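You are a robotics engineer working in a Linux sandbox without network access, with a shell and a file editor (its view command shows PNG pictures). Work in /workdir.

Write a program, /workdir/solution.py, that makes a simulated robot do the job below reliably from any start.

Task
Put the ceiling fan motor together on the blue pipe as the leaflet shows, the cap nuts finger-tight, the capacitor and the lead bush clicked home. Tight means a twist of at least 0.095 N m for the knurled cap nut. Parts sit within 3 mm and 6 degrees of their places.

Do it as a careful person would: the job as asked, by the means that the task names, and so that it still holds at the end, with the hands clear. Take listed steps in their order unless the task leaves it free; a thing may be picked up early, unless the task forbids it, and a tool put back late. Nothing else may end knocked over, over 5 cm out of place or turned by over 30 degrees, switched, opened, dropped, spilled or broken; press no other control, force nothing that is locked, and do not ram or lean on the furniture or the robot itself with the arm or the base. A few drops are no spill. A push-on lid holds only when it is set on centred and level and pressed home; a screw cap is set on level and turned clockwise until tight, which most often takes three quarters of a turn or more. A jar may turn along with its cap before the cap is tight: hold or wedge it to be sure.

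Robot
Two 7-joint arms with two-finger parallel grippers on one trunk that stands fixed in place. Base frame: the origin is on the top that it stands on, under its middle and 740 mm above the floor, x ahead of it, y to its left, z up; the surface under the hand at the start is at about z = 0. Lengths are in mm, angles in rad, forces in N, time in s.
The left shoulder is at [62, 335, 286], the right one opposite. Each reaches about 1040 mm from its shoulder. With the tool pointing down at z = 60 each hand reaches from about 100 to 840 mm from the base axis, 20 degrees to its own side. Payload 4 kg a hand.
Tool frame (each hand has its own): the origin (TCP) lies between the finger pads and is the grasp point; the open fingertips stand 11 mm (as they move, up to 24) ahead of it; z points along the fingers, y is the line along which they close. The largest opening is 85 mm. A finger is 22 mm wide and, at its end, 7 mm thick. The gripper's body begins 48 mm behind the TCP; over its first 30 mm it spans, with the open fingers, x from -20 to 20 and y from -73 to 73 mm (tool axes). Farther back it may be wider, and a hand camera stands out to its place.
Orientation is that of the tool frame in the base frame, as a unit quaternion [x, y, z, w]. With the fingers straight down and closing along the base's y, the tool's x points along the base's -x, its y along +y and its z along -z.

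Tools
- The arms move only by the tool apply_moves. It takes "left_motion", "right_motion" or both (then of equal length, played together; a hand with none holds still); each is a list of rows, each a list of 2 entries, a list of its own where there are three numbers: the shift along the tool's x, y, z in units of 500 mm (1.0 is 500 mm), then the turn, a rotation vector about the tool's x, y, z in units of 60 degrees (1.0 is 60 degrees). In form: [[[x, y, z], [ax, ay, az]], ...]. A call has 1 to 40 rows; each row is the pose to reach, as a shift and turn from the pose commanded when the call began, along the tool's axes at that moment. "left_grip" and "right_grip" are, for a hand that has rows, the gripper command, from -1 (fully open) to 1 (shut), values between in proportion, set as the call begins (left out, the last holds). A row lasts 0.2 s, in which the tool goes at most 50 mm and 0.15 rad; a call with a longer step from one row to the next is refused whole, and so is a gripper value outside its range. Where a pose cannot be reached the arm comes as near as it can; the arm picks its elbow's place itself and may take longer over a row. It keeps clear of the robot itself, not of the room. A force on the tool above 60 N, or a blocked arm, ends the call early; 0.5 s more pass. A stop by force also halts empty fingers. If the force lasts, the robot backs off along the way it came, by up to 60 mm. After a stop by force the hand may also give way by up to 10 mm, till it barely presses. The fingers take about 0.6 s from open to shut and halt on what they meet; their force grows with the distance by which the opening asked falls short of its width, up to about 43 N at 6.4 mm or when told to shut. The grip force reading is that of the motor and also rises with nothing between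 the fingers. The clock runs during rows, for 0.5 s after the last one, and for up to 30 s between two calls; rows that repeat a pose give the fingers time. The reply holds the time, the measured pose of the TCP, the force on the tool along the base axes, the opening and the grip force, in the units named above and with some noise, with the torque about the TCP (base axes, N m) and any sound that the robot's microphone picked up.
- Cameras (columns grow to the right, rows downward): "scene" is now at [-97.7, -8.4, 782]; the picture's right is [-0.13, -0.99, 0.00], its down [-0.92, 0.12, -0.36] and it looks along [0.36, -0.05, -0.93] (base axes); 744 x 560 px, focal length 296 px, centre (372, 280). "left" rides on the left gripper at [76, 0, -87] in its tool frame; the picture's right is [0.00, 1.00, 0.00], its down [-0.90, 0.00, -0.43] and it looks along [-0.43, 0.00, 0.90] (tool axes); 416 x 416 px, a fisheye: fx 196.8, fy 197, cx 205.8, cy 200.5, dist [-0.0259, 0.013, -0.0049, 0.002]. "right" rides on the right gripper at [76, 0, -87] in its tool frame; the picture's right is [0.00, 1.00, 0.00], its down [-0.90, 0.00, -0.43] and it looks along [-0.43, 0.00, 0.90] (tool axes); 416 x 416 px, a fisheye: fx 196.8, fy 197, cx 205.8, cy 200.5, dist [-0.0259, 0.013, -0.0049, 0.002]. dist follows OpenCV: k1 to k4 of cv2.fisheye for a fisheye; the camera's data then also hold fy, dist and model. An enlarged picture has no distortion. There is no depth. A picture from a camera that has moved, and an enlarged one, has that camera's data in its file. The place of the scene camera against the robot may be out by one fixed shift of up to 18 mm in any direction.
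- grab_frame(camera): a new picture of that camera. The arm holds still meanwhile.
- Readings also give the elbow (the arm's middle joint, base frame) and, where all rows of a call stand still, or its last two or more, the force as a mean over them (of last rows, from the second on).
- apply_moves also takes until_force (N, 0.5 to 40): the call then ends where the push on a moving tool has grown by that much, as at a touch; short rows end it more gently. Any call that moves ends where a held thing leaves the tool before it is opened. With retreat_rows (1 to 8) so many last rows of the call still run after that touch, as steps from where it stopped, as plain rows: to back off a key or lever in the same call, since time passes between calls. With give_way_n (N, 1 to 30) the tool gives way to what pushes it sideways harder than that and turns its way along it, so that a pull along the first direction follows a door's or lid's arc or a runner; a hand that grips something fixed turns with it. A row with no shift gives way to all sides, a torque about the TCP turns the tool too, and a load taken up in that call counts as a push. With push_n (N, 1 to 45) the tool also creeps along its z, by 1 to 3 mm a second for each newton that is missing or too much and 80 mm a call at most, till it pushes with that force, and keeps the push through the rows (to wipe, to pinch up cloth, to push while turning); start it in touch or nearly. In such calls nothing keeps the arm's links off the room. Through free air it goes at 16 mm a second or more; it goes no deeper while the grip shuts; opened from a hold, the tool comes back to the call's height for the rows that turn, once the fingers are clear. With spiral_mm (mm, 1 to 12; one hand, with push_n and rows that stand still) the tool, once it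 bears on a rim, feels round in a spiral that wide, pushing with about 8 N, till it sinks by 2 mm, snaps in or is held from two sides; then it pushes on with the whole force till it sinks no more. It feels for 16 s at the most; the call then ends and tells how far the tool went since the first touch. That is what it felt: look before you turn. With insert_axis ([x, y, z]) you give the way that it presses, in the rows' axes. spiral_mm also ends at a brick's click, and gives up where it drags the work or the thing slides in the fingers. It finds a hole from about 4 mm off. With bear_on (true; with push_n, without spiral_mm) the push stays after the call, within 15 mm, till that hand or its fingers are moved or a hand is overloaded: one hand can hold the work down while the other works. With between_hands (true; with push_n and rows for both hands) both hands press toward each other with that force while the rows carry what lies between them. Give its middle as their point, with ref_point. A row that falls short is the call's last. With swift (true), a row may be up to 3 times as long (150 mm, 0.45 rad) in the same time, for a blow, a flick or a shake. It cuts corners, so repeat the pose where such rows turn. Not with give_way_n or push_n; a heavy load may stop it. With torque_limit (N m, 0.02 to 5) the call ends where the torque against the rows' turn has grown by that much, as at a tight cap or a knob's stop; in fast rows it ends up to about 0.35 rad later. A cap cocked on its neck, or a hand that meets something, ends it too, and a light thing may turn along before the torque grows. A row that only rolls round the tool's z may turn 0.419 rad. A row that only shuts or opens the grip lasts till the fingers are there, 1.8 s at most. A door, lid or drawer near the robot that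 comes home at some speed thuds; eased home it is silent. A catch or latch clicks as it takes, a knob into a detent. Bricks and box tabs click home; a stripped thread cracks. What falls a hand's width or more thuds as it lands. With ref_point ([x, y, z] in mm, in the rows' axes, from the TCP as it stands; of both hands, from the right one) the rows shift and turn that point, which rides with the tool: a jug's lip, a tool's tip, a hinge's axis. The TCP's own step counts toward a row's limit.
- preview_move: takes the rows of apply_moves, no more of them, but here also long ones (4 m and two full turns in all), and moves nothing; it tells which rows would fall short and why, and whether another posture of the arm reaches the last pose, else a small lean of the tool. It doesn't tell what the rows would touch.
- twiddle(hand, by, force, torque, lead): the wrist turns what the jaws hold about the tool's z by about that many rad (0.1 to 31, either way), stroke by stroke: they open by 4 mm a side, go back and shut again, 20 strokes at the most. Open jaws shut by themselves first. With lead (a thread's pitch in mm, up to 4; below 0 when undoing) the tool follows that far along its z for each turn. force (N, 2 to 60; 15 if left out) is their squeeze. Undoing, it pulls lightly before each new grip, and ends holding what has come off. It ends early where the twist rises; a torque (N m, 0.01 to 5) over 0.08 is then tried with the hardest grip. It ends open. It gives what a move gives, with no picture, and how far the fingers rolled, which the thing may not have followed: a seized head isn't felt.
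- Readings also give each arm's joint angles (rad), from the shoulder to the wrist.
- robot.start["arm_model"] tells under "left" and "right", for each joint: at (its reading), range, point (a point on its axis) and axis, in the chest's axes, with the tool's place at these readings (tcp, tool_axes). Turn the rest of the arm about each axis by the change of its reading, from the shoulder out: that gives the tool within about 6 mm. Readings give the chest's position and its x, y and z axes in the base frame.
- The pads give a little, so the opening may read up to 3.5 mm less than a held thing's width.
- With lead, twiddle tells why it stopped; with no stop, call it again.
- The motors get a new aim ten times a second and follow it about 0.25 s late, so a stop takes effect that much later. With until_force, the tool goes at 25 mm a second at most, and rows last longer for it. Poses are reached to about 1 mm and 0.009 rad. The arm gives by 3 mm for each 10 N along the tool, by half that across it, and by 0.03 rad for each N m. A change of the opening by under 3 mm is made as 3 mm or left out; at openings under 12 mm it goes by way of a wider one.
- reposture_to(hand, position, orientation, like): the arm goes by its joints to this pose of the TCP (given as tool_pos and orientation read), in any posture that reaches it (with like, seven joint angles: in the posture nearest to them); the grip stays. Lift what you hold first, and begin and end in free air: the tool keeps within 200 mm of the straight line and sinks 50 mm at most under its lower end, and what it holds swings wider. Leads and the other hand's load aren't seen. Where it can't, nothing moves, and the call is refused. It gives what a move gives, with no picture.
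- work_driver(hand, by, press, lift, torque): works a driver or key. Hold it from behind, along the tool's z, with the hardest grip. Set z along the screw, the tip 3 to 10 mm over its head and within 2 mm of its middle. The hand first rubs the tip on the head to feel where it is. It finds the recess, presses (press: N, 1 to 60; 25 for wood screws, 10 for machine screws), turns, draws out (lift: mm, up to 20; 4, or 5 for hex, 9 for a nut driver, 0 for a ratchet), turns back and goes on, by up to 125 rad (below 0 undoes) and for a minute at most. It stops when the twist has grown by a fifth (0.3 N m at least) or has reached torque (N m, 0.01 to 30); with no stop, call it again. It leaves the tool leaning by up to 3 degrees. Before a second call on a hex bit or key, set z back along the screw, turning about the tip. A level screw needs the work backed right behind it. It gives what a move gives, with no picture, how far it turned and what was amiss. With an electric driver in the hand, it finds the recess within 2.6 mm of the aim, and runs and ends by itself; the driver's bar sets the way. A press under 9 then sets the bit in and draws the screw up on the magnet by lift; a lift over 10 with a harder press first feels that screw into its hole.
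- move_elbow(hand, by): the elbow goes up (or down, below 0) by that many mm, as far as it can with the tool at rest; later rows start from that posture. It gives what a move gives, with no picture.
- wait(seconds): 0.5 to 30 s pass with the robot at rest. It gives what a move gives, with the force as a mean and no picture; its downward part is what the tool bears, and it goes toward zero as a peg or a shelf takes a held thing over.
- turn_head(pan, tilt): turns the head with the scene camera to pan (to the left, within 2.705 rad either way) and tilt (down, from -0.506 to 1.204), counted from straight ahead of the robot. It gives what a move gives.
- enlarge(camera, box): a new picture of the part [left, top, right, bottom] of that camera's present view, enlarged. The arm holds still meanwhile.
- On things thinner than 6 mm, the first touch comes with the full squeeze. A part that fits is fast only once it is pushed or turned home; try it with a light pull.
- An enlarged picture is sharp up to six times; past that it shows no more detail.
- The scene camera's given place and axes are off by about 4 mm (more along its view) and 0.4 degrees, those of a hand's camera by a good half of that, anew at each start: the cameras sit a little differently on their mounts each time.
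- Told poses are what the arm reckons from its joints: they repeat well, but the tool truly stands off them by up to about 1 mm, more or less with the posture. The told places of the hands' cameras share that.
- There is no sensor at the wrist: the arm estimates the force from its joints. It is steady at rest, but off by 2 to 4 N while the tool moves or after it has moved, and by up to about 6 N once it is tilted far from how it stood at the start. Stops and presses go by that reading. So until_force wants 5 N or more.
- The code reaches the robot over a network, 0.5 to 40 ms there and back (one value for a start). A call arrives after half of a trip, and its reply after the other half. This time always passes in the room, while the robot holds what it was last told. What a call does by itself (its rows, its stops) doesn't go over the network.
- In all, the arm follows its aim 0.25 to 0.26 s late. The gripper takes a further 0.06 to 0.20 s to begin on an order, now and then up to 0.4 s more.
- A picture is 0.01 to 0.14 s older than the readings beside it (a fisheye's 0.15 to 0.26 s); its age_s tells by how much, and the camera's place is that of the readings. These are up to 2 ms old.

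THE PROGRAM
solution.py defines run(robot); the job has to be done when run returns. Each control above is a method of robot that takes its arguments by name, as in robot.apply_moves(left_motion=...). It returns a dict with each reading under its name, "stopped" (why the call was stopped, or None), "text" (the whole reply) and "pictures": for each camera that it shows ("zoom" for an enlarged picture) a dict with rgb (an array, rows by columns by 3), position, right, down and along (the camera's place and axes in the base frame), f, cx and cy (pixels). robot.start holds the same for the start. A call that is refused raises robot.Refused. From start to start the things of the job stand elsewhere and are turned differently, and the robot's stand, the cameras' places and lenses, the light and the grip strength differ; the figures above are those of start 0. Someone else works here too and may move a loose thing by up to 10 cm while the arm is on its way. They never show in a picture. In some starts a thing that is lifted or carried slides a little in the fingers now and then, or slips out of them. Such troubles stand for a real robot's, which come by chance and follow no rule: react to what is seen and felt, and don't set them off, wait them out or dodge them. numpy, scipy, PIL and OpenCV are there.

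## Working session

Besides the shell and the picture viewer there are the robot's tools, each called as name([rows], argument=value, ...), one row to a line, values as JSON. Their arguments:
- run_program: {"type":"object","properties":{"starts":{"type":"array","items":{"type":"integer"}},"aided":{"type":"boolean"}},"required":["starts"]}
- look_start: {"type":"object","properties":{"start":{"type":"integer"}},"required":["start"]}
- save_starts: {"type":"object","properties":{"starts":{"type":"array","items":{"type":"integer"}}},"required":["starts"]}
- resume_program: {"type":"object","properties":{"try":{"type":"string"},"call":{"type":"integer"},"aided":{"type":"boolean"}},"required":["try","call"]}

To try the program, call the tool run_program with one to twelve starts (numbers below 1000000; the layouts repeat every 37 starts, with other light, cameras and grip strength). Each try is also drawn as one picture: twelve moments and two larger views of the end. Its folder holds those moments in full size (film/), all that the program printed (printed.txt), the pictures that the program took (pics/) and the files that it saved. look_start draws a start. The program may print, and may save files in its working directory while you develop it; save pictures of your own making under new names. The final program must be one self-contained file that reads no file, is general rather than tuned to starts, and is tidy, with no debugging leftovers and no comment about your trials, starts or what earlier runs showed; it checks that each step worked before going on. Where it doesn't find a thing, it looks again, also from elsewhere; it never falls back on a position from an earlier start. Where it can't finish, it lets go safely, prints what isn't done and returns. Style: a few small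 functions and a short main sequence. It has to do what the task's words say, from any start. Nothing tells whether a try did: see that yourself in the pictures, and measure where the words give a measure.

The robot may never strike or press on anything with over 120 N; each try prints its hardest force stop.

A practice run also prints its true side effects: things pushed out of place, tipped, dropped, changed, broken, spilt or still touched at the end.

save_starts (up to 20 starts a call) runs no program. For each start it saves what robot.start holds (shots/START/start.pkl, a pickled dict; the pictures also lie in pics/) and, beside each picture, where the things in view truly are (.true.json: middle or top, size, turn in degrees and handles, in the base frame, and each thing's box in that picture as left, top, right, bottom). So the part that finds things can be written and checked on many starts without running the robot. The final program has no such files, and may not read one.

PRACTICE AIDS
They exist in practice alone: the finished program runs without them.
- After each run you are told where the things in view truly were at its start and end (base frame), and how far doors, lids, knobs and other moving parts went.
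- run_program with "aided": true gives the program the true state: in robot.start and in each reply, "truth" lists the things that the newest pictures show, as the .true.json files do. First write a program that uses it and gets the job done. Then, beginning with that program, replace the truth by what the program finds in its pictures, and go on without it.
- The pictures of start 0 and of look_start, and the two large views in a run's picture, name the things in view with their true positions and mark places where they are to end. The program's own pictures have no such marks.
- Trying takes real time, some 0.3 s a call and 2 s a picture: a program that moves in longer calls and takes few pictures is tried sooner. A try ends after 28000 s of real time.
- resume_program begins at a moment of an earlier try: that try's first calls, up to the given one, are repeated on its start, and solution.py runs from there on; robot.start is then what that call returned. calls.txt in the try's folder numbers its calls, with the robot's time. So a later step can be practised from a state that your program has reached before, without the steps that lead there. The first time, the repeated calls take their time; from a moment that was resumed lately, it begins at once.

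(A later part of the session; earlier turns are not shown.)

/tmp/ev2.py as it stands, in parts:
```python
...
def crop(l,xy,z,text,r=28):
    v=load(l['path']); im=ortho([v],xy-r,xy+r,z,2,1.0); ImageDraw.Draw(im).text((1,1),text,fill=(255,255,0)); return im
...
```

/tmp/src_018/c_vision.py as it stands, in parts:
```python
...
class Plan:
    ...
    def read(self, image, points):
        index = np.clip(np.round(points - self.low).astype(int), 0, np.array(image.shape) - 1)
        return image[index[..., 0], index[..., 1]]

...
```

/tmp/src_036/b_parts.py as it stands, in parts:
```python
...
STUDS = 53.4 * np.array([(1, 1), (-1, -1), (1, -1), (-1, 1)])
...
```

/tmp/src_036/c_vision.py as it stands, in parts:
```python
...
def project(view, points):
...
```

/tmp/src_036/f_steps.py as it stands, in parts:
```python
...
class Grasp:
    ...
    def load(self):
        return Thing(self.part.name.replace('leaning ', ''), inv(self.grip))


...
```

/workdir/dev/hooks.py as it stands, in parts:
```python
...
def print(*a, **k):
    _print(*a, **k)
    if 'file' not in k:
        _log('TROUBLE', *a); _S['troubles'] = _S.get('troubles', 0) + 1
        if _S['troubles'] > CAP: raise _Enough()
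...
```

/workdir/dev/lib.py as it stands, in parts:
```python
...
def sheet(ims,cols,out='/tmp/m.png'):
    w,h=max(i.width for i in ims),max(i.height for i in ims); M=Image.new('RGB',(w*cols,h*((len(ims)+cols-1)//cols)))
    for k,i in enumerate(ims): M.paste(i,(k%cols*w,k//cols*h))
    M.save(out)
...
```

run_program(starts=[208,209,210,211,212,213,214,215,216,217,218,219])

```text
start 208: the program ran to its end; ended at 1579 s after 524 calls; force stops 0; side effects: none; picture: runs/036_start208/film.png
truly, at the start (base frame, mm): black-sealed bearing middle [210.0, 23.0, 5.0], turned 149.0 degrees; rewound fan stator middle [493.0, -173.0, 63.0], turned -177.0 degrees; brass spacer middle [304.0, -307.0, 5.0], turned 18.0 degrees; blue-sealed bearing middle [262.0, -123.0, 6.0], turned -95.0 degrees; brown top cover middle [470.0, 300.0, 12.0], turned -83.0 degrees; red fibre washer middle [307.0, 325.0, 17.0], turned -82.0 degrees; red fibre washer middle [312.0, 286.0, 17.0], turned -82.0 degrees; red fibre washer middle [318.0, 246.0, 17.0], turned -82.0 degrees; red fibre washer middle [323.0, 207.0, 17.0], turned -82.0 degrees; capacitor clip middle [511.0, -89.0, 8.0], turned 116.0 degrees; knurled cap nut middle [234.0, 311.0, 8.0], turned 155.0 degrees; knurled cap nut middle [306.0, 62.0, 8.0], turned -90.0 degrees; white running capacitor middle [377.0, -312.0, 14.0], turned 57.0 degrees; black lead bush middle [170.0, 74.0, 7.0], turned 69.0 degrees; studded rotor housing middle [385.0, -5.0, 68.0], turned -90.0 degrees; washer rest middle [315.0, 266.0, 8.0], turned -82.0 degrees
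truly, at the end (base frame, mm): black-sealed bearing middle [386.0, -5.0, 49.0], turned 133.0 degrees; rewound fan stator middle [386.0, -4.0, 104.0], turned -123.0 degrees; brass spacer middle [386.0, -4.0, 86.0], turned 30.0 degrees; blue-sealed bearing middle [386.0, -4.0, 96.0], turned -87.0 degrees; brown top cover middle [386.0, -4.0, 95.0], turned -90.0 degrees; red fibre washer middle [439.0, 49.0, 88.0], turned -135.0 degrees; red fibre washer middle [333.0, -59.0, 88.0], turned -134.0 degrees; red fibre washer middle [439.0, -58.0, 88.0], turned -42.0 degrees; red fibre washer middle [332.0, 48.0, 88.0], turned 136.0 degrees; capacitor clip middle [386.0, -24.0, 119.0], turned -89.0 degrees; knurled cap nut middle [333.0, -58.0, 97.0], turned 103.0 degrees; knurled cap nut middle [439.0, -58.0, 97.0], turned -83.0 degrees; knurled cap nut middle [332.0, 49.0, 97.0], turned 64.0 degrees; knurled cap nut middle [439.0, 49.0, 97.0], turned 14.0 degrees; white running capacitor middle [386.0, -38.0, 138.0], turned 60.0 degrees; black lead bush middle [386.0, -4.0, 160.0], turned 112.0 degrees

start 209: the program ran to its end; ended at 1861 s after 647 calls; force stops 0; side effects: none; picture: runs/036_start209/film.png
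truly, at the start (base frame, mm): black-sealed bearing middle [298.0, -195.0, 5.0], turned -115.0 degrees; rewound fan stator middle [288.0, -294.0, 59.0], turned -79.0 degrees; brass spacer middle [468.0, -299.0, 5.0], turned -144.0 degrees; blue-sealed bearing middle [181.0, -156.0, 6.0], turned -71.0 degrees; brown top cover middle [467.0, 246.0, 12.0], turned -77.0 degrees; red fibre washer middle [264.0, 287.0, 17.0], turned -83.0 degrees; red fibre washer middle [269.0, 248.0, 17.0], turned -83.0 degrees; red fibre washer middle [274.0, 208.0, 17.0], turned -83.0 degrees; red fibre washer middle [279.0, 168.0, 17.0], turned -83.0 degrees; capacitor clip middle [396.0, -422.0, 8.0], turned 95.0 degrees; knurled cap nut middle [194.0, 31.0, 8.0], turned 7.0 degrees; knurled cap nut middle [200.0, 233.0, 8.0], turned -54.0 degrees; knurled cap nut middle [238.0, 336.0, 8.0], turned 66.0 degrees; white running capacitor middle [627.0, -281.0, 14.0], turned 27.0 degrees; black lead bush middle [496.0, -41.0, 7.0], turned 45.0 degrees; stator rest middle [425.0, -205.0, 13.0], turned -90.0 degrees
truly, at the end (base frame, mm): black-sealed bearing middle [384.0, -5.0, 49.0], turned -129.0 degrees; rewound fan stator middle [384.0, -5.0, 104.0], turned -17.0 degrees; brass spacer middle [384.0, -5.0, 86.0], turned -95.0 degrees; blue-sealed bearing middle [384.0, -5.0, 96.0], turned -29.0 degrees; brown top cover middle [384.0, -5.0, 95.0], turned -89.0 degrees; red fibre washer middle [438.0, 48.0, 88.0], turned -135.0 degrees; red fibre washer middle [438.0, -58.0, 88.0], turned -9.0 degrees; red fibre washer middle [331.0, -58.0, 88.0], turned -135.0 degrees; red fibre washer middle [331.0, 48.0, 88.0], turned 135.0 degrees; capacitor clip middle [384.0, -24.0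, 119.0], turned -91.0 degrees; knurled cap nut middle [438.0, -58.0, 97.0], turned -125.0 degrees; knurled cap nut middle [331.0, 48.0, 97.0], turned 1.0 degrees; knurled cap nut middle [438.0, 48.0, 97.0], turned 11.0 degrees; knurled cap nut middle [331.0, -59.0, 97.0], turned -16.0 degrees; white running capacitor middle [383.0, -38.0, 138.0], turned -89.0 degrees; black lead bush middle [384.0, -5.0, 160.0], turned 157.0 degrees
housing: stopped in row 10 (left hand): the held thing left the tool; the commanded pose is now the measured one

start 210: the program ran to its end; ended at 1789 s after 626 calls; force stops 0; side effects: none; picture: runs/036_start210/film.png
truly, at the start (base frame, mm): black-sealed bearing middle [276.0, -78.0, 5.0], turned -34.0 degrees; rewound fan stator middle [385.0, -216.0, 59.0], turned 29.0 degrees; brass spacer middle [267.0, -347.0, 5.0], turned -78.0 degrees; blue-sealed bearing middle [489.0, -38.0, 6.0], turned -111.0 degrees; brown top cover middle [450.0, 261.0, 12.0], turned -100.0 degrees; red fibre washer middle [296.0, 335.0, 17.0], turned -86.0 degrees; red fibre washer middle [299.0, 295.0, 17.0], turned -86.0 degrees; red fibre washer middle [301.0, 256.0, 17.0], turned -86.0 degrees; red fibre washer middle [304.0, 216.0, 17.0], turned -86.0 degrees; capacitor clip middle [546.0, -266.0, 8.0], turned 137.0 degrees; knurled cap nut middle [202.0, 216.0, 8.0], turned 91.0 degrees; knurled cap nut middle [201.0, 146.0, 8.0], turned -46.0 degrees; white running capacitor middle [159.0, -364.0, 14.0], turned -100.0 degrees; black lead bush middle [438.0, 74.0, 7.0], turned 73.0 degrees; studded rotor housing middle [385.0, -5.0, 68.0], turned -90.0 degrees; stator rest middle [498.0, -177.0, 13.0],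 turned -97.0 degrees
truly, at the end (base frame, mm): black-sealed bearing middle [386.0, -4.0, 49.0], turned -51.0 degrees; rewound fan stator middle [386.0, -4.0, 104.0], turned 28.0 degrees; brass spacer middle [386.0, -4.0, 86.0], turned -48.0 degrees; brown top cover middle [386.0, -4.0, 95.0], turned -90.0 degrees; red fibre washer middle [439.0, 49.0, 88.0], turned -138.0 degrees; red fibre washer middle [332.0, 49.0, 88.0], turned 134.0 degrees; capacitor clip middle [386.0, -23.0, 119.0], turned -92.0 degrees; knurled cap nut middle [439.0, 49.0, 97.0], turned -12.0 degrees; white running capacitor middle [386.0, -37.0, 138.0], turned 32.0 degrees; black lead bush middle [386.0, -4.0, 160.0], turned -46.0 degrees
nut: the thread did not take

start 211: the program ran to its end; ended at 3705 s after 1269 calls; force stops 0; side effects: none; picture: runs/036_start211/film.png
truly, at the start (base frame, mm): black-sealed bearing middle [289.0, -56.0, 5.0], turned -35.0 degrees; rewound fan stator middle [222.0, 54.0, 59.0], turned -164.0 degrees; brass spacer middle [437.0, 187.0, 5.0], turned 61.0 degrees; blue-sealed bearing middle [546.0, -259.0, 6.0], turned -42.0 degrees; brown top cover middle [461.0, 403.0, 12.0], turned -97.0 degrees; red fibre washer middle [318.0, 356.0, 17.0], turned -102.0 degrees; red fibre washer middle [310.0, 317.0, 17.0], turned -102.0 degrees; red fibre washer middle [301.0, 278.0, 17.0], turned -102.0 degrees; red fibre washer middle [293.0, 239.0, 17.0], turned -102.0 degrees; capacitor clip middle [266.0, -288.0, 8.0], turned 177.0 degrees; knurled cap nut middle [159.0, 283.0, 8.0], turned 35.0 degrees; knurled cap nut middle [501.0, 67.0, 8.0], turned 10.0 degrees; knurled cap nut middle [327.0, 166.0, 8.0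], turned -113.0 degrees; knurled cap nut middle [373.0, 282.0, 8.0], turned -14.0 degrees; white running capacitor middle [490.0, -74.0, 14.0], turned 123.0 degrees; studded rotor housing middle [385.0, 95.0, 68.0], turned -90.0 degrees
truly, at the end (base frame, mm): black-sealed bearing middle [384.0, 96.0, 49.0], turned 22.0 degrees; rewound fan stator middle [384.0, 96.0, 104.0], turned -118.0 degrees; brass spacer middle [384.0, 96.0, 86.0], turned 39.0 degrees; blue-sealed bearing middle [384.0, 96.0, 96.0], turned 20.0 degrees; brown top cover middle [384.0, 96.0, 95.0], turned -180.0 degrees; red fibre washer middle [331.0, 150.0, 88.0], turned -46.0 degrees; red fibre washer middle [438.0, 43.0, 88.0], turned -46.0 degrees; red fibre washer middle [438.0, 150.0, 88.0], turned 34.0 degrees; red fibre washer middle [331.0, 43.0, 88.0], turned -91.0 degrees; capacitor clip middle [385.0, 77.0, 119.0], turned -88.0 degrees; knurled cap nut middle [331.0, 43.0, 97.0], turned 55.0 degrees; knurled cap nut middle [438.0, 43.0, 97.0], turned -17.0 degrees; knurled cap nut middle [438.0, 150.0, 97.0], turned 66.0 degrees; knurled cap nut middle [331.0, 150.0, 97.0], turned 15.0 degrees; white running capacitor middle [385.0, 63.0, 138.0], turned 116.0 degrees; black lead bush middle [384.0, 96.0, 160.0], turned -17.0 degrees
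housing: stopped in row 7 (left hand): the held thing left the tool; the commanded pose is now the measured one
housing: it slipped out over its place
housing: it is not to be seen in its place
housing: it slipped out
housing: it slipped out over its place
black bearing: it slipped out
cover: it slipped out
washer: it is not there as expected
washer: the fingers met something
washer: the fingers met something
washer: it slipped out
washer: the fingers met something
washer: the fingers met something
washer: the fingers met something
washer: the fingers met something
washer: the fingers met something
washer: it is not to be seen in its place
nut: it did not run down tight

start 212: the program ran to its end; ended at 2111 s after 764 calls; force stops 0; side effects: none; picture: runs/036_start212/film.png
truly, at the start (base frame, mm): black-sealed bearing middle [422.0, 129.0, 5.0], turned 46.0 degrees; rewound fan stator middle [199.0, -166.0, 59.0], turned 96.0 degrees; brass spacer middle [328.0, -141.0, 5.0], turned -175.0 degrees; blue-sealed bearing middle [201.0, 2.0, 6.0], turned 109.0 degrees; brown top cover middle [395.0, 365.0, 12.0], turned -90.0 degrees; red fibre washer middle [248.0, 483.0, 17.0], turned -82.0 degrees; red fibre washer middle [253.0, 443.0, 17.0], turned -82.0 degrees; red fibre washer middle [258.0, 404.0, 17.0], turned -82.0 degrees; red fibre washer middle [264.0, 364.0, 17.0], turned -82.0 degrees; capacitor clip middle [198.0, -72.0, 8.0], turned -168.0 degrees; knurled cap nut middle [422.0, 483.0, 8.0], turned -150.0 degrees; knurled cap nut middle [158.0, 247.0, 8.0], turned -119.0 degrees; knurled cap nut middle [207.0, 159.0, 8.0], turned 124.0 degrees; white running capacitor middle [358.0, -268.0, 14.0], turned -131.0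 degrees; black lead bush middle [252.0, 246.0, 7.0], turned 39.0 degrees; studded rotor housing middle [335.0, 145.0, 68.0], turned -90.0 degrees
truly, at the end (base frame, mm): black-sealed bearing middle [335.0, 145.0, 49.0], turned 45.0 degrees; rewound fan stator middle [335.0, 145.0, 104.0], turned 97.0 degrees; brass spacer middle [335.0, 145.0, 86.0], turned -141.0 degrees; blue-sealed bearing middle [335.0, 145.0, 96.0], turned 139.0 degrees; brown top cover middle [335.0, 144.0, 95.0], turned -90.0 degrees; red fibre washer middle [389.0, 92.0, 88.0], turned 134.0 degrees; red fibre washer middle [388.0, 198.0, 88.0], turned -140.0 degrees; red fibre washer middle [282.0, 198.0, 88.0], turned -45.0 degrees; red fibre washer middle [282.0, 91.0, 88.0], turned -136.0 degrees; capacitor clip middle [334.0, 126.0, 119.0], turned -94.0 degrees; knurled cap nut middle [389.0, 91.0, 97.0], turned 100.0 degrees; knurled cap nut middle [282.0, 91.0, 97.0], turned -147.0 degrees; knurled cap nut middle [389.0, 198.0, 97.0], turned -112.0 degrees; knurled cap nut middle [282.0, 198.0, 97.0], turned 55.0 degrees; white running capacitor middle [333.0, 112.0, 138.0], turned 154.0 degrees; black lead bush middle [335.0, 145.0, 160.0], turned 21.0 degrees
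black bearing: the fingers did not get it
cover: it slipped out
clip: it slipped out
capacitor: stopped (right hand): the held thing left the tool; the commanded pose is now the measured one

start 213: the program ran to its end; ended at 1811 s after 608 calls; force stops 0; side effects: none; picture: runs/036_start213/film.png
truly, at the start (base frame, mm): black-sealed bearing middle [169.0, 20.0, 5.0], turned 61.0 degrees; rewound fan stator middle [451.0, -324.0, 58.0], turned 115.0 degrees; brass spacer middle [519.0, 59.0, 5.0], turned -38.0 degrees; blue-sealed bearing middle [208.0, -294.0, 6.0], turned 179.0 degrees; brown top cover middle [479.0, 416.0, 12.0], turned 81.0 degrees; red fibre washer middle [256.0, 374.0, 17.0], turned -85.0 degrees; red fibre washer middle [259.0, 335.0, 17.0], turned -85.0 degrees; red fibre washer middle [263.0, 295.0, 17.0], turned -85.0 degrees; red fibre washer middle [266.0, 255.0, 17.0], turned -85.0 degrees; capacitor clip middle [604.0, -240.0, 8.0], turned -66.0 degrees; knurled cap nut middle [482.0, 222.0, 8.0], turned -169.0 degrees; knurled cap nut middle [279.0, 88.0, 8.0], turned 52.0 degrees; knurled cap nut middle [315.0, 332.0, 8.0], turned -112.0 degrees; knurled cap nut middle [488.0, 257.0, 8.0], turned -4.0 degrees; white running capacitor middle [271.0, -163.0, 14.0], turned -72.0 degrees; black lead bush middle [158.0, 252.0, 7.0], turned -34.0 degrees
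truly, at the end (base frame, mm): black-sealed bearing middle [385.0, 96.0, 49.0], turned 91.0 degrees; rewound fan stator middle [385.0, 96.0, 104.0], turned -138.0 degrees; brass spacer middle [385.0, 95.0, 86.0], turned -11.0 degrees; brown top cover middle [385.0, 95.0, 95.0], turned 0.0 degrees; red fibre washer middle [438.0, 149.0, 88.0], turned -39.0 degrees; red fibre washer middle [332.0, 42.0, 88.0], turned -135.0 degrees; red fibre washer middle [332.0, 148.0, 88.0], turned -48.0 degrees; red fibre washer middle [439.0, 43.0, 88.0], turned 130.0 degrees; capacitor clip middle [386.0, 76.0, 119.0], turned -89.0 degrees; knurled cap nut middle [332.0, 149.0, 97.0], turned -76.0 degrees; knurled cap nut middle [438.0, 149.0, 97.0], turned 88.0 degrees; knurled cap nut middle [332.0, 42.0, 97.0], turned -180.0 degrees; knurled cap nut middle [439.0, 43.0, 97.0], turned -126.0 degrees; white running capacitor middle [386.0, 63.0, 138.0], turned -75.0 degrees; black lead bush middle [385.0, 95.0, 160.0], turned 22.0 degrees
stator: it slipped out
washer: it did not go down into its place

start 214: the program ran to its end; ended at 2100 s after 723 calls; force stops 0; side effects: none; picture: runs/036_start214/film.png
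truly, at the start (base frame, mm): rewound fan stator middle [239.0, -187.0, 59.0], turned 48.0 degrees; brass spacer middle [399.0, -88.0, 5.0], turned -18.0 degrees; blue-sealed bearing middle [127.0, -125.0, 6.0], turned 165.0 degrees; brown top cover middle [465.0, 311.0, 12.0], turned 84.0 degrees; red fibre washer middle [275.0, 194.0, 17.0], turned -115.0 degrees; red fibre washer middle [258.0, 158.0, 17.0], turned -115.0 degrees; red fibre washer middle [241.0, 122.0, 17.0], turned -115.0 degrees; red fibre washer middle [224.0, 86.0, 17.0], turned -115.0 degrees; capacitor clip middle [458.0, -389.0, 8.0], turned 148.0 degrees; knurled cap nut middle [241.0, 4.0, 8.0], turned -147.0 degrees; white running capacitor middle [426.0, -192.0, 14.0], turned -48.0 degrees; black lead bush middle [191.0, -24.0, 7.0], turned -155.0 degrees; studded rotor housing middle [335.0, -5.0, 68.0], turned -90.0 degrees; motor leaflet middle [629.0, -16.0, 133.0], turned -90.0 degrees; washer rest middle [249.0, 140.0, 8.0], turned -115.0 degrees; stator rest middle [343.0, -165.0, 13.0], turned -81.0 degrees
truly, at the end (base frame, mm): rewound fan stator middle [336.0, -6.0, 104.0], turned -76.0 degrees; blue-sealed bearing middle [336.0, -6.0, 96.0], turned -149.0 degrees; brown top cover middle [336.0, -6.0, 95.0], turned 0.0 degrees; red fibre washer middle [281.0, 47.0, 88.0], turned -19.0 degrees; red fibre washer middle [390.0, -59.0, 88.0], turned -45.0 degrees; red fibre washer middle [282.0, -60.0, 88.0], turned -136.0 degrees; red fibre washer middle [388.0, 48.0, 88.0], turned -134.0 degrees; capacitor clip middle [336.0, -25.0, 119.0], turned -88.0 degrees; knurled cap nut middle [282.0, 47.0, 97.0], turned 48.0 degrees; knurled cap nut middle [282.0, -60.0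, 97.0], turned 147.0 degrees; knurled cap nut middle [389.0, -59.0, 97.0], turned 24.0 degrees; knurled cap nut middle [388.0, 48.0, 97.0], turned -125.0 degrees; white running capacitor middle [337.0, -39.0, 138.0], turned -103.0 degrees; black lead bush middle [336.0, -6.0, 160.0], turned -112.0 degrees

start 215: the program ran to its end; ended at 1783 s after 590 calls; force stops 0; side effects: none; picture: runs/036_start215/film.png
truly, at the start (base frame, mm): black-sealed bearing middle [510.0, -78.0, 5.0], turned -5.0 degrees; rewound fan stator middle [177.0, -99.0, 59.0], turned 91.0 degrees; brass spacer middle [297.0, -236.0, 5.0], turned 98.0 degrees; blue-sealed bearing middle [249.0, 12.0, 6.0], turned -66.0 degrees; brown top cover middle [447.0, 295.0, 12.0], turned -87.0 degrees; red fibre washer middle [309.0, 267.0, 17.0], turned -89.0 degrees; red fibre washer middle [309.0, 227.0, 17.0], turned -89.0 degrees; capacitor clip middle [497.0, 82.0, 8.0], turned -163.0 degrees; knurled cap nut middle [224.0, 64.0, 8.0], turned -6.0 degrees; knurled cap nut middle [244.0, 341.0, 8.0], turned 78.0 degrees; knurled cap nut middle [260.0, 190.0, 8.0], turned 13.0 degrees; knurled cap nut middle [280.0, 81.0, 8.0], turned 125.0 degrees; white running capacitor middle [450.0, -196.0, 14.0], turned 29.0 degrees; black lead bush middle [270.0, -68.0, 7.0], turned -86.0 degrees; washer rest middle [309.0, 287.0, 8.0], turned -89.0 degrees; studded rotor housing middle [385.0, 95.0, 68.0], turned -90.0 degrees
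truly, at the end (base frame, mm): black-sealed bearing middle [385.0, 95.0, 49.0], turned 10.0 degrees; rewound fan stator middle [386.0, 95.0, 104.0], turned -179.0 degrees; brass spacer middle [385.0, 96.0, 86.0], turned 130.0 degrees; blue-sealed bearing middle [386.0, 95.0, 96.0], turned -52.0 degrees; brown top cover middle [386.0, 95.0, 95.0], turned 180.0 degrees; red fibre washer middle [332.0, 148.0, 88.0], turned -81.0 degrees; red fibre washer middle [439.0, 42.0, 88.0], turned 135.0 degrees; capacitor clip middle [386.0, 76.0, 119.0], turned -90.0 degrees; knurled cap nut middle [439.0, 42.0, 97.0], turned 58.0 degrees; knurled cap nut middle [439.0, 149.0, 97.0], turned -1.0 degrees; knurled cap nut middle [332.0, 149.0, 97.0], turned -121.0 degrees; knurled cap nut middle [332.0, 42.0, 97.0], turned -78.0 degrees; white running capacitor middle [386.0, 62.0, 138.0], turned 104.0 degrees; black lead bush middle [386.0, 95.0, 160.0], turned -142.0 degrees
nut: the thread did not take

start 216: the program ran to its end; ended at 1832 s after 631 calls; force stops 0; side effects: none; picture: runs/036_start216/film.png
truly, at the start (base frame, mm): black-sealed bearing middle [478.0, 20.0, 5.0], turned -167.0 degrees; rewound fan stator middle [541.0, -407.0, 59.0], turned -72.0 degrees; brass spacer middle [355.0, -258.0, 5.0], turned -93.0 degrees; blue-sealed bearing middle [104.0, -198.0, 6.0], turned 71.0 degrees; brown top cover middle [445.0, 165.0, 12.0], turned -90.0 degrees; red fibre washer middle [320.0, 264.0, 17.0], turned -99.0 degrees; red fibre washer middle [314.0, 225.0, 17.0], turned -99.0 degrees; red fibre washer middle [308.0, 185.0, 17.0], turned -99.0 degrees; red fibre washer middle [302.0, 146.0, 17.0], turned -99.0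 degrees; capacitor clip middle [270.0, -83.0, 8.0], turned 89.0 degrees; knurled cap nut middle [573.0, 248.0, 8.0], turned 61.0 degrees; knurled cap nut middle [240.0, 17.0, 8.0], turned 47.0 degrees; knurled cap nut middle [271.0, 69.0, 8.0], turned 19.0 degrees; white running capacitor middle [322.0, -420.0, 14.0], turned -33.0 degrees; black lead bush middle [301.0, -281.0, 7.0], turned 147.0 degrees; stator rest middle [425.0, -255.0, 13.0], turned -90.0 degrees
truly, at the end (base frame, mm): black-sealed bearing middle [383.0, -56.0, 49.0], turned -180.0 degrees; rewound fan stator middle [383.0, -56.0, 104.0], turned 29.0 degrees; brass spacer middle [383.0, -56.0, 86.0], turned -90.0 degrees; blue-sealed bearing middle [383.0, -56.0, 96.0], turned 51.0 degrees; brown top cover middle [384.0, -56.0, 95.0], turned -89.0 degrees; red fibre washer middle [330.0, -3.0, 88.0], turned -45.0 degrees; capacitor clip middle [383.0, -75.0, 119.0], turned -92.0 degrees; knurled cap nut middle [331.0, -110.0, 97.0], turned 54.0 degrees; knurled cap nut middle [330.0, -3.0, 97.0], turned -128.0 degrees; white running capacitor middle [382.0, -89.0, 138.0], turned 118.0 degrees; black lead bush middle [383.0, -56.0, 160.0], turned 113.0 degrees

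start 217: the program ran to its end; ended at 2018 s after 683 calls; force stops 0; side effects: none; picture: runs/036_start217/film.png
truly, at the start (base frame, mm): black-sealed bearing middle [191.0, 59.0, 5.0], turned 127.0 degrees; rewound fan stator middle [192.0, -178.0, 59.0], turned 154.0 degrees; brass spacer middle [334.0, -186.0, 5.0], turned 109.0 degrees; blue-sealed bearing middle [264.0, -327.0, 6.0], turned -80.0 degrees; brown top cover middle [502.0, 444.0, 12.0], turned -162.0 degrees; red fibre washer middle [304.0, 388.0, 17.0], turned -118.0 degrees; red fibre washer middle [285.0, 353.0, 17.0], turned -118.0 degrees; red fibre washer middle [266.0, 317.0, 17.0], turned -118.0 degrees; red fibre washer middle [247.0, 282.0, 17.0], turned -118.0 degrees; capacitor clip middle [278.0, -12.0, 8.0], turned -71.0 degrees; knurled cap nut middle [150.0, 245.0, 8.0], turned -93.0 degrees; knurled cap nut middle [243.0, 159.0, 8.0], turned -95.0 degrees; white running capacitor middle [478.0, -217.0, 14.0], turned -114.0 degrees; black lead bush middle [458.0, -22.0, 7.0], turned 137.0 degrees; studded rotor housing middle [385.0, 95.0, 68.0], turned -90.0 degrees; stator rest middle [425.0, -105.0, 13.0], turned -90.0 degrees
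truly, at the end (base frame, mm): black-sealed bearing middle [383.0, 94.0, 49.0], turned 85.0 degrees; rewound fan stator middle [383.0, 94.0, 104.0], turned -110.0 degrees; brass spacer middle [383.0, 95.0, 86.0], turned 135.0 degrees; blue-sealed bearing middle [383.0, 94.0, 96.0], turned -84.0 degrees; brown top cover middle [383.0, 94.0, 95.0], turned 179.0 degrees; red fibre washer middle [332.0, 149.0, 88.0], turned -46.0 degrees; red fibre washer middle [438.0, 147.0, 88.0], turned 157.0 degrees; capacitor clip middle [382.0, 75.0, 119.0], turned -92.0 degrees; knurled cap nut middle [438.0, 147.0, 97.0], turned -65.0 degrees; knurled cap nut middle [331.0, 149.0, 97.0], turned 145.0 degrees; white running capacitor middle [382.0, 61.0, 138.0], turned 129.0 degrees; black lead bush middle [383.0, 94.0, 160.0], turned 97.0 degrees
black bearing: it slipped out
cover: it slipped out
cover: the fingers did not get it
washer: it did not go down into its place

start 218: the program ran to its end; ended at 1973 s after 683 calls; force stops 0; side effects: none; picture: runs/036_start218/film.png
truly, at the start (base frame, mm): black-sealed bearing middle [475.0, -30.0, 5.0], turned -111.0 degrees; rewound fan stator middle [297.0, -271.0, 59.0], turned -166.0 degrees; brass spacer middle [232.0, -64.0, 5.0], turned -71.0 degrees; blue-sealed bearing middle [467.0, -146.0, 6.0], turned -161.0 degrees; brown top cover middle [407.0, 254.0, 12.0], turned -76.0 degrees; red fibre washer middle [149.0, 272.0, 17.0], turned -71.0 degrees; red fibre washer middle [162.0, 234.0, 17.0], turned -71.0 degrees; red fibre washer middle [175.0, 196.0, 17.0], turned -71.0 degrees; red fibre washer middle [187.0, 158.0, 17.0], turned -71.0 degrees; capacitor clip middle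 [150.0, -262.0, 8.0], turned -30.0 degrees; knurled cap nut middle [201.0, 43.0, 8.0], turned 104.0 degrees; knurled cap nut middle [490.0, 383.0, 8.0], turned 177.0 degrees; white running capacitor middle [261.0, -156.0, 14.0], turned 57.0 degrees; black lead bush middle [466.0, 116.0, 7.0], turned 95.0 degrees; studded rotor housing middle [335.0, 45.0, 68.0], turned -90.0 degrees; stator rest middle [375.0, -155.0, 13.0], turned -90.0 degrees
truly, at the end (base frame, mm): black-sealed bearing middle [335.0, 46.0, 49.0], turned -110.0 degrees; rewound fan stator middle [335.0, 46.0, 104.0], turned -77.0 degrees; brass spacer middle [335.0, 46.0, 86.0], turned -83.0 degrees; blue-sealed bearing middle [335.0, 46.0, 96.0], turned -129.0 degrees; brown top cover middle [335.0, 46.0, 95.0], turned -89.0 degrees; red fibre washer middle [389.0, 100.0, 88.0], turned 53.0 degrees; red fibre washer middle [283.0, -8.0, 88.0], turned -129.0 degrees; red fibre washer middle [389.0, -7.0, 88.0], turned 135.0 degrees; red fibre washer middle [281.0, 99.0, 88.0], turned -49.0 degrees; capacitor clip middle [336.0, 27.0, 119.0], turned -88.0 degrees; knurled cap nut middle [283.0, -8.0, 97.0], turned 125.0 degrees; knurled cap nut middle [388.0, 100.0, 97.0], turned 126.0 degrees; white running capacitor middle [336.0, 13.0, 138.0], turned -135.0 degrees; black lead bush middle [335.0, 46.0, 160.0], turned 123.0 degrees
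clip: the fingers did not get it

start 219: the program ran to its end; ended at 1613 s after 536 calls; force stops 0; side effects: none; picture: runs/036_start219/film.png
truly, at the start (base frame, mm): black-sealed bearing middle [482.0, -27.0, 5.0], turned 31.0 degrees; rewound fan stator middle [288.0, -323.0, 59.0], turned 74.0 degrees; brass spacer middle [189.0, 24.0, 5.0], turned -170.0 degrees; blue-sealed bearing middle [332.0, -431.0, 6.0], turned 125.0 degrees; brown top cover middle [416.0, 210.0, 12.0], turned -96.0 degrees; red fibre washer middle [257.0, 253.0, 17.0], turned -84.0 degrees; red fibre washer middle [261.0, 213.0, 17.0], turned -84.0 degrees; red fibre washer middle [265.0, 173.0, 17.0], turned -84.0 degrees; red fibre washer middle [269.0, 133.0, 17.0], turned -84.0 degrees; capacitor clip middle [445.0, -238.0, 8.0], turned 88.0 degrees; knurled cap nut middle [180.0, 171.0, 8.0], turned -110.0 degrees; knurled cap nut middle [307.0, 381.0, 8.0], turned -129.0 degrees; knurled cap nut middle [112.0, 224.0, 8.0], turned -1.0 degrees; knurled cap nut middle [203.0, -15.0, 8.0], turned 146.0 degrees; white running capacitor middle [410.0, -328.0, 14.0], turned 152.0 degrees; black lead bush middle [135.0, 56.0, 7.0], turned -66.0 degrees
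truly, at the end (base frame, mm): black-sealed bearing middle [335.0, -5.0, 49.0], turned 17.0 degrees; rewound fan stator middle [335.0, -5.0, 104.0], turned 119.0 degrees; brass spacer middle [335.0, -5.0, 86.0], turned -150.0 degrees; blue-sealed bearing middle [334.0, -5.0, 96.0], turned -91.0 degrees; brown top cover middle [334.0, -5.0, 95.0], turned -90.0 degrees; red fibre washer middle [281.0, -58.0, 88.0], turned -140.0 degrees; red fibre washer middle [281.0, 49.0, 88.0], turned -46.0 degrees; red fibre washer middle [388.0, -58.0, 88.0], turned -45.0 degrees; red fibre washer middle [388.0, 48.0, 88.0], turned -141.0 degrees; capacitor clip middle [334.0, -24.0, 119.0], turned -93.0 degrees; knurled cap nut middle [281.0, 49.0, 97.0], turned -60.0 degrees; knurled cap nut middle [281.0, -58.0, 97.0], turned -177.0 degrees; knurled cap nut middle [388.0, 48.0, 97.0], turned 58.0 degrees; knurled cap nut middle [387.0, -59.0, 97.0], turned 59.0 degrees; white running capacitor middle [334.0, -37.0, 138.0], turned 176.0 degrees; black lead bush middle [335.0, -5.0, 160.0], turned -67.0 degrees
```

```bash
cd /workdir; cmp solution.py /tmp/solution_036.py && echo same; ls runs/036_start210 runs/036_start210/film; ls runs/036_start210/pics | tail -6; grep -n -i "twiddle" runs/036_start210/calls.txt | head -5 | cut -c1-300; tail -5 runs/036_start210/calls.txt | cut -c1-300; cat runs/036_start210/printed.txt | tail
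```

```text
same
runs/036_start210:
calls.txt
film
film.png
pics
printed.txt
solution.py

runs/036_start210/film:
00_0s.png
01_48s.png
02_90s.png
03_156s.png
04_235s.png
05_329s.png
06_460s.png
07_746s.png
08_1030s.png
09_1326s.png
10_1597s.png
11_1789s.png
669_zoom.json
669_zoom.png
670_zoom.json
670_zoom.png
680_zoom.json
680_zoom.png
329:329 670.2 s twiddle
336:336 745.9 s twiddle
338:338 783.8 s twiddle
370:370 901.2 s twiddle
372:372 971.5 s twiddle
619 1781.2 s apply_moves
620 1782.3 s apply_moves
621 1782.3 s enlarge
622 1785.3 s reposture_to
623 1789.1 s reposture_to
nut: the thread did not take
```

View /workdir/runs/036_start216/film.png

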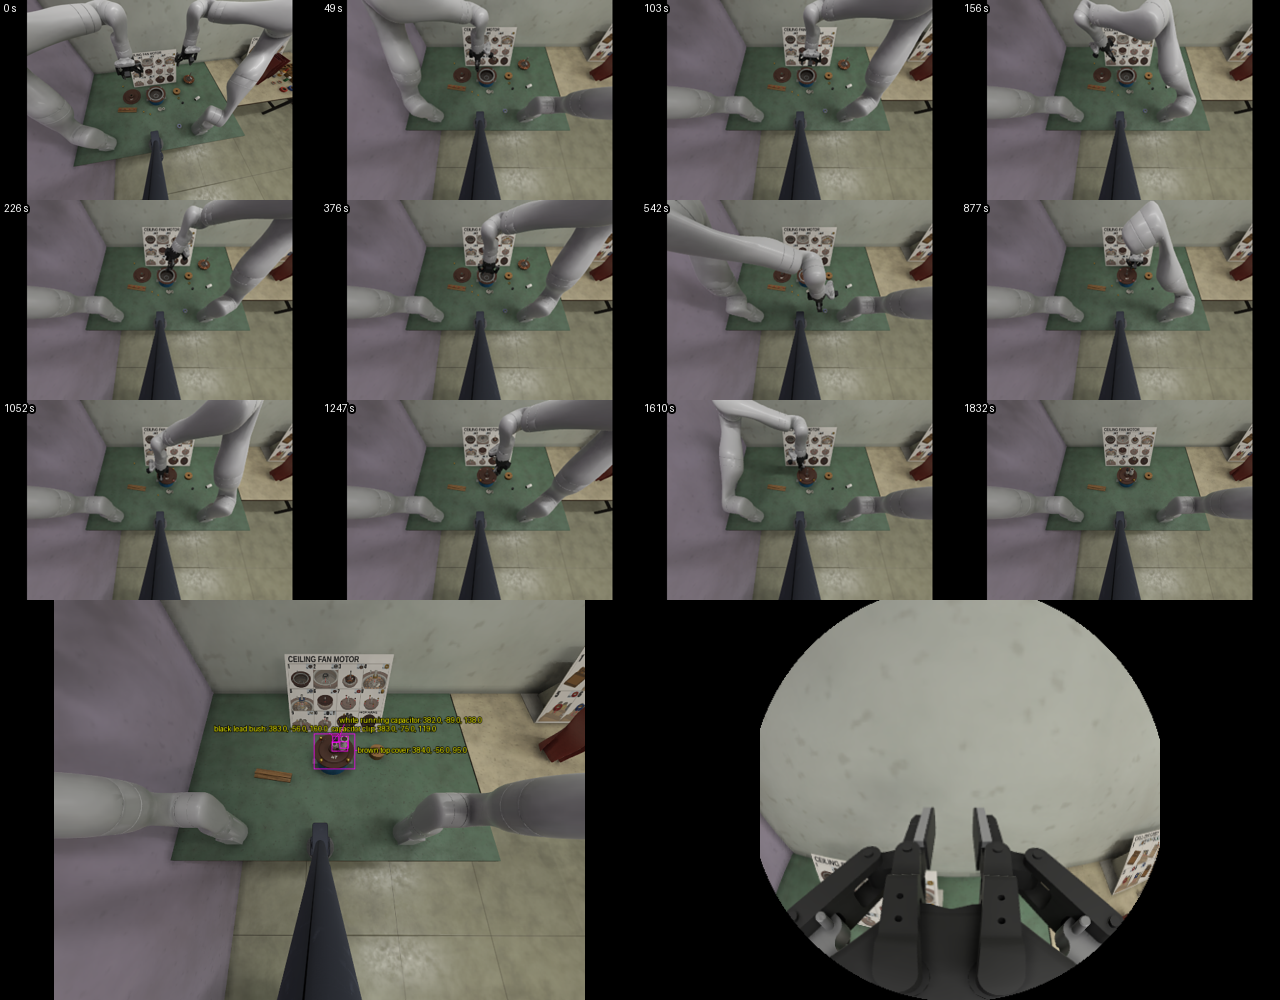

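```bash
cd /workdir; cat > /tmp/v1.py <<'E'
import glob,json,re
from PIL import Image,ImageDraw
import numpy as np
ims=[]
for s in range(208,220):
    im=Image.open(sorted(glob.glob(f'runs/036_start{s}/film/*.png'))[-1]).convert('RGB')
    if s==208: print(im.size)
    w,h=im.size; c=im.crop((int(w*.27),int(h*.24),int(w*.75),int(h*.62))).resize((536,320),Image.LANCZOS); ImageDraw.Draw(c).text((3,3),str(s),fill=(255,255,0)); ims.append(c)
M=Image.new('RGB',(536*3,320*4))
for k,i in enumerate(ims): M.paste(i,(k%3*536,k//3*320))
M.save('/tmp/ends.png')
E
python3 /tmp/v1.py; python3 - <<'E'
import glob,json,numpy as np
for f in sorted(glob.glob('/workdir/runs/036_start216/pics/*.json'))[-42:]:
    d=json.load(open(f)); print(f[-14:],np.round(d['position']),round(d['f']))
E
for s in $(seq 208 219); do echo -n "$s: twiddles $(grep -c twiddle runs/036_start$s/calls.txt); "; done
```

```text
(640, 400)
/443_zoom.json [366.  92. 302.] 311
/445_zoom.json [359. -53. 271.] 285
/447_zoom.json [330. 208. 270.] 289
/452_zoom.json [309. 133. 174.] 1139
/461_zoom.json [ 475. -148.  238.] 1108
/462_zoom.json [ 475. -148.  238.] 1129
/479_zoom.json [ 513. -119.  300.] 1125
/482_zoom.json [262.  53. 302.] 310
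/484_zoom.json [366.  92. 301.] 309
/486_zoom.json [359. -53. 270.] 282
/488_zoom.json [328. 208. 270.] 288
/493_zoom.json [349. 145. 174.] 1139
/501_zoom.json [292.  35. 236.] 1110
/502_zoom.json [292.  35. 236.] 1131
/519_zoom.json [404. -26. 300.] 1125
/522_zoom.json [277.  36. 301.] 310
/527_zoom.json [305.  52. 174.] 1139
/536_zoom.json [368. -72. 238.] 1110
/537_zoom.json [368. -72. 238.] 1129
/553_zoom.json [ 311. -184.  300.] 1127
/559_zoom.json [615. 247. 302.] 309
/564_zoom.json [649. 247. 174.] 1139
/573_zoom.json [475.  36. 237.] 1110
/574_zoom.json [475.  36. 237.] 1129
/589_zoom.json [423. -78. 301.] 1127
/592_zoom.json [ 268. -146.  302.] 307
/597_zoom.json [ 234. -200.  160.] 1127
/605_zoom.json [393. -28. 289.] 847
/606_zoom.json [393. -28. 289.] 964
/613_zoom.json [415.  32. 287.] 1120
/617_zoom.json [ 308. -394.  317.] 336
/622_zoom.json [ 245. -284.  104.] 1129
/638_zoom.json [ 272. -211.  301.] 283
/643_zoom.json [ 292. -244.  196.] 1139
/651_zoom.json [ 407. -139.  320.] 1028
/652_zoom.json [ 407. -139.  320.] 1052
/661_zoom.json [ 422. -154.  301.] 1135
/664_zoom.json [ 322. -318.  301.] 310
/669_zoom.json [ 338. -346.  174.] 1141
/677_zoom.json [ 384. -110.  300.] 1108
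/678_zoom.json [ 384. -110.  300.] 1127
/687_zoom.json [ 384. -134.  314.] 1141
208: twiddles 12; 209: twiddles 12; 210: twiddles 12; 211: twiddles 18; 212: twiddles 12; 213: twiddles 12; 214: twiddles 12; 215: twiddles 12; 216: twiddles 12; 217: twiddles 12; 218: twiddles 12; 219: twiddles 12; 
```

View /tmp/ends.png

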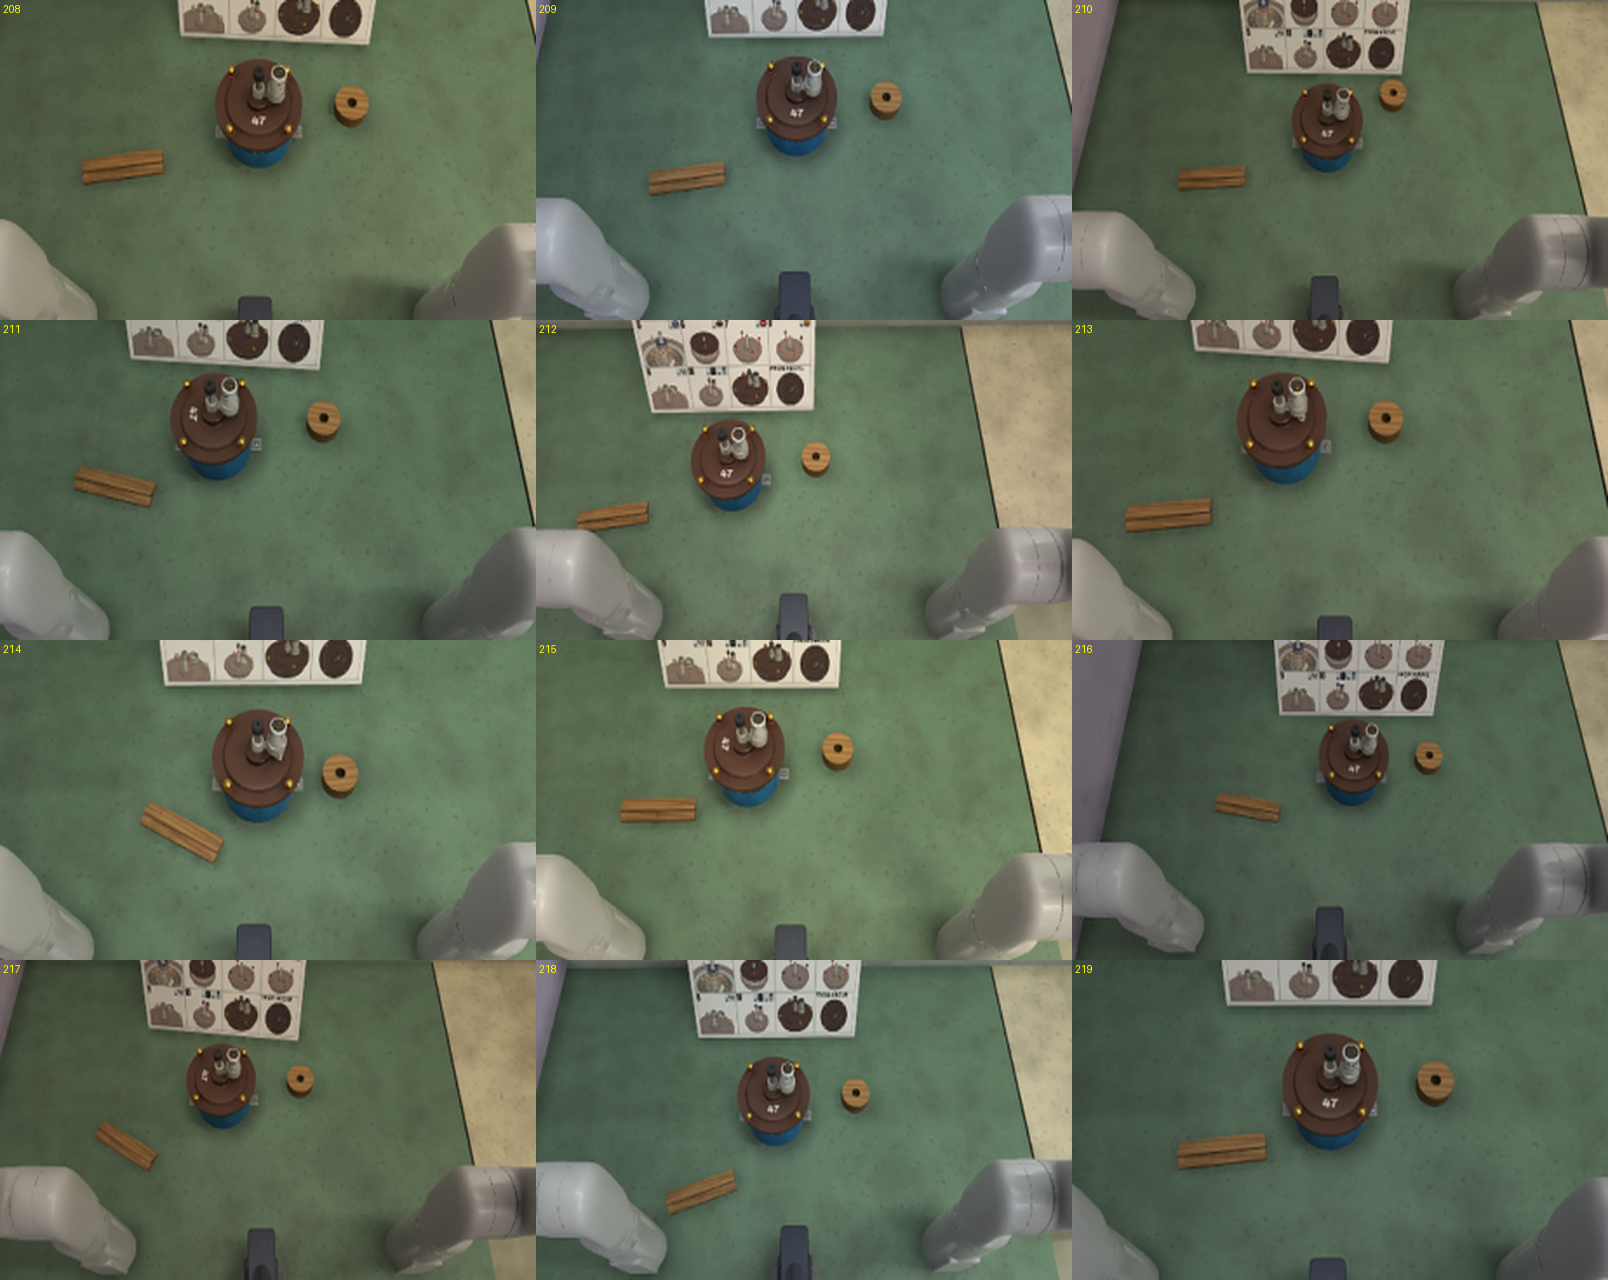

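```bash
cd /workdir; cat > /tmp/v2.py <<'E'
exec(open('/workdir/dev/lib.py').read())
sites={210:(386,-4),215:(386,95),216:(383,-56),217:(383,94),218:(335,46)}
ims=[]
for s,site in sites.items():
    files=sorted(glob.glob(f'runs/036_start{s}/pics/*_zoom.json'),key=lambda f:int(os.path.basename(f).split('_')[0]))
    for xy in STUDS:
        p=np.array([*(site+xy),94.]); best=None
        for f in files:
            c=json.load(open(f))
            if c['f']<1000 or c['position'][2]<280: continue
            for k in('position','right','down','along'): c[k]=np.array(c[k])
            uv=project(c,p)
            if np.hypot(uv[0]-c['cx'],uv[1]-c['cy'])<70: best=(f,uv)
        im=Image.open(best[0][:-5]+'.png').convert('RGB'); u,v=best[1]
        im=im.crop((int(u-80),int(v-80),int(u+80),int(v+80))).resize((240,240),Image.LANCZOS); ImageDraw.Draw(im).text((2,2),f'{s} {os.path.basename(best[0])[:-10]}',fill=(255,255,0)); ims.append(im)
sheet(ims,4,'/tmp/nuts.png')
f=sorted(glob.glob('runs/036_start208/pics/*_zoom.png'),key=lambda f:int(os.path.basename(f).split('_')[0]))[4]
print(f,Image.open(f).size)
E
python3 /tmp/v2.py; ls /workdir/*.png /workdir/dev/*.png /tmp/*leaf* 2>/dev/null | head -20
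```

```text
Traceback (most recent call last):
  File "/tmp/v2.py", line 14, in <module>
    im=Image.open(best[0][:-5]+'.png').convert('RGB'); u,v=best[1]
                  ~~~~^^^
TypeError: 'NoneType' object is not subscriptable
```

View /tmp/nuts.png

```text
The path /tmp/nuts.png does not exist. Please provide a valid path.
```

```bash
cd /workdir; python3 - <<'E'
s=open('/tmp/v2.py').read()
s=s.replace("c['f']<1000 or c['position'][2]<280","c['f']<700 or not 255<c['position'][2]<400").replace("if np.hypot(uv[0]-c['cx'],uv[1]-c['cy'])<70","if np.hypot(uv[0]-c['cx'],uv[1]-c['cy'])<130")
s=s.replace("        im=Image.open(best","        if best is None: print('none',s,xy); ims.append(Image.new('RGB',(240,240))); continue\n        im=Image.open(best")
open('/tmp/v2.py','w').write(s)
E
python3 /tmp/v2.py; cat runs/036_start216/pics/589_zoom.json | head -c 600
```

```text
runs/036_start208/pics/017_zoom.png (744, 560)
{"position": [423.1, -77.5, 301.0], "right": [-0.9848, 0.1738, 0.0014], "down": [0.1575, 0.8892, 0.4295], "along": [0.0734, 0.4233, -0.9031], "f": 1126.6, "cx": 206.7, "cy": 310.5, "age_s": 0.169}
```

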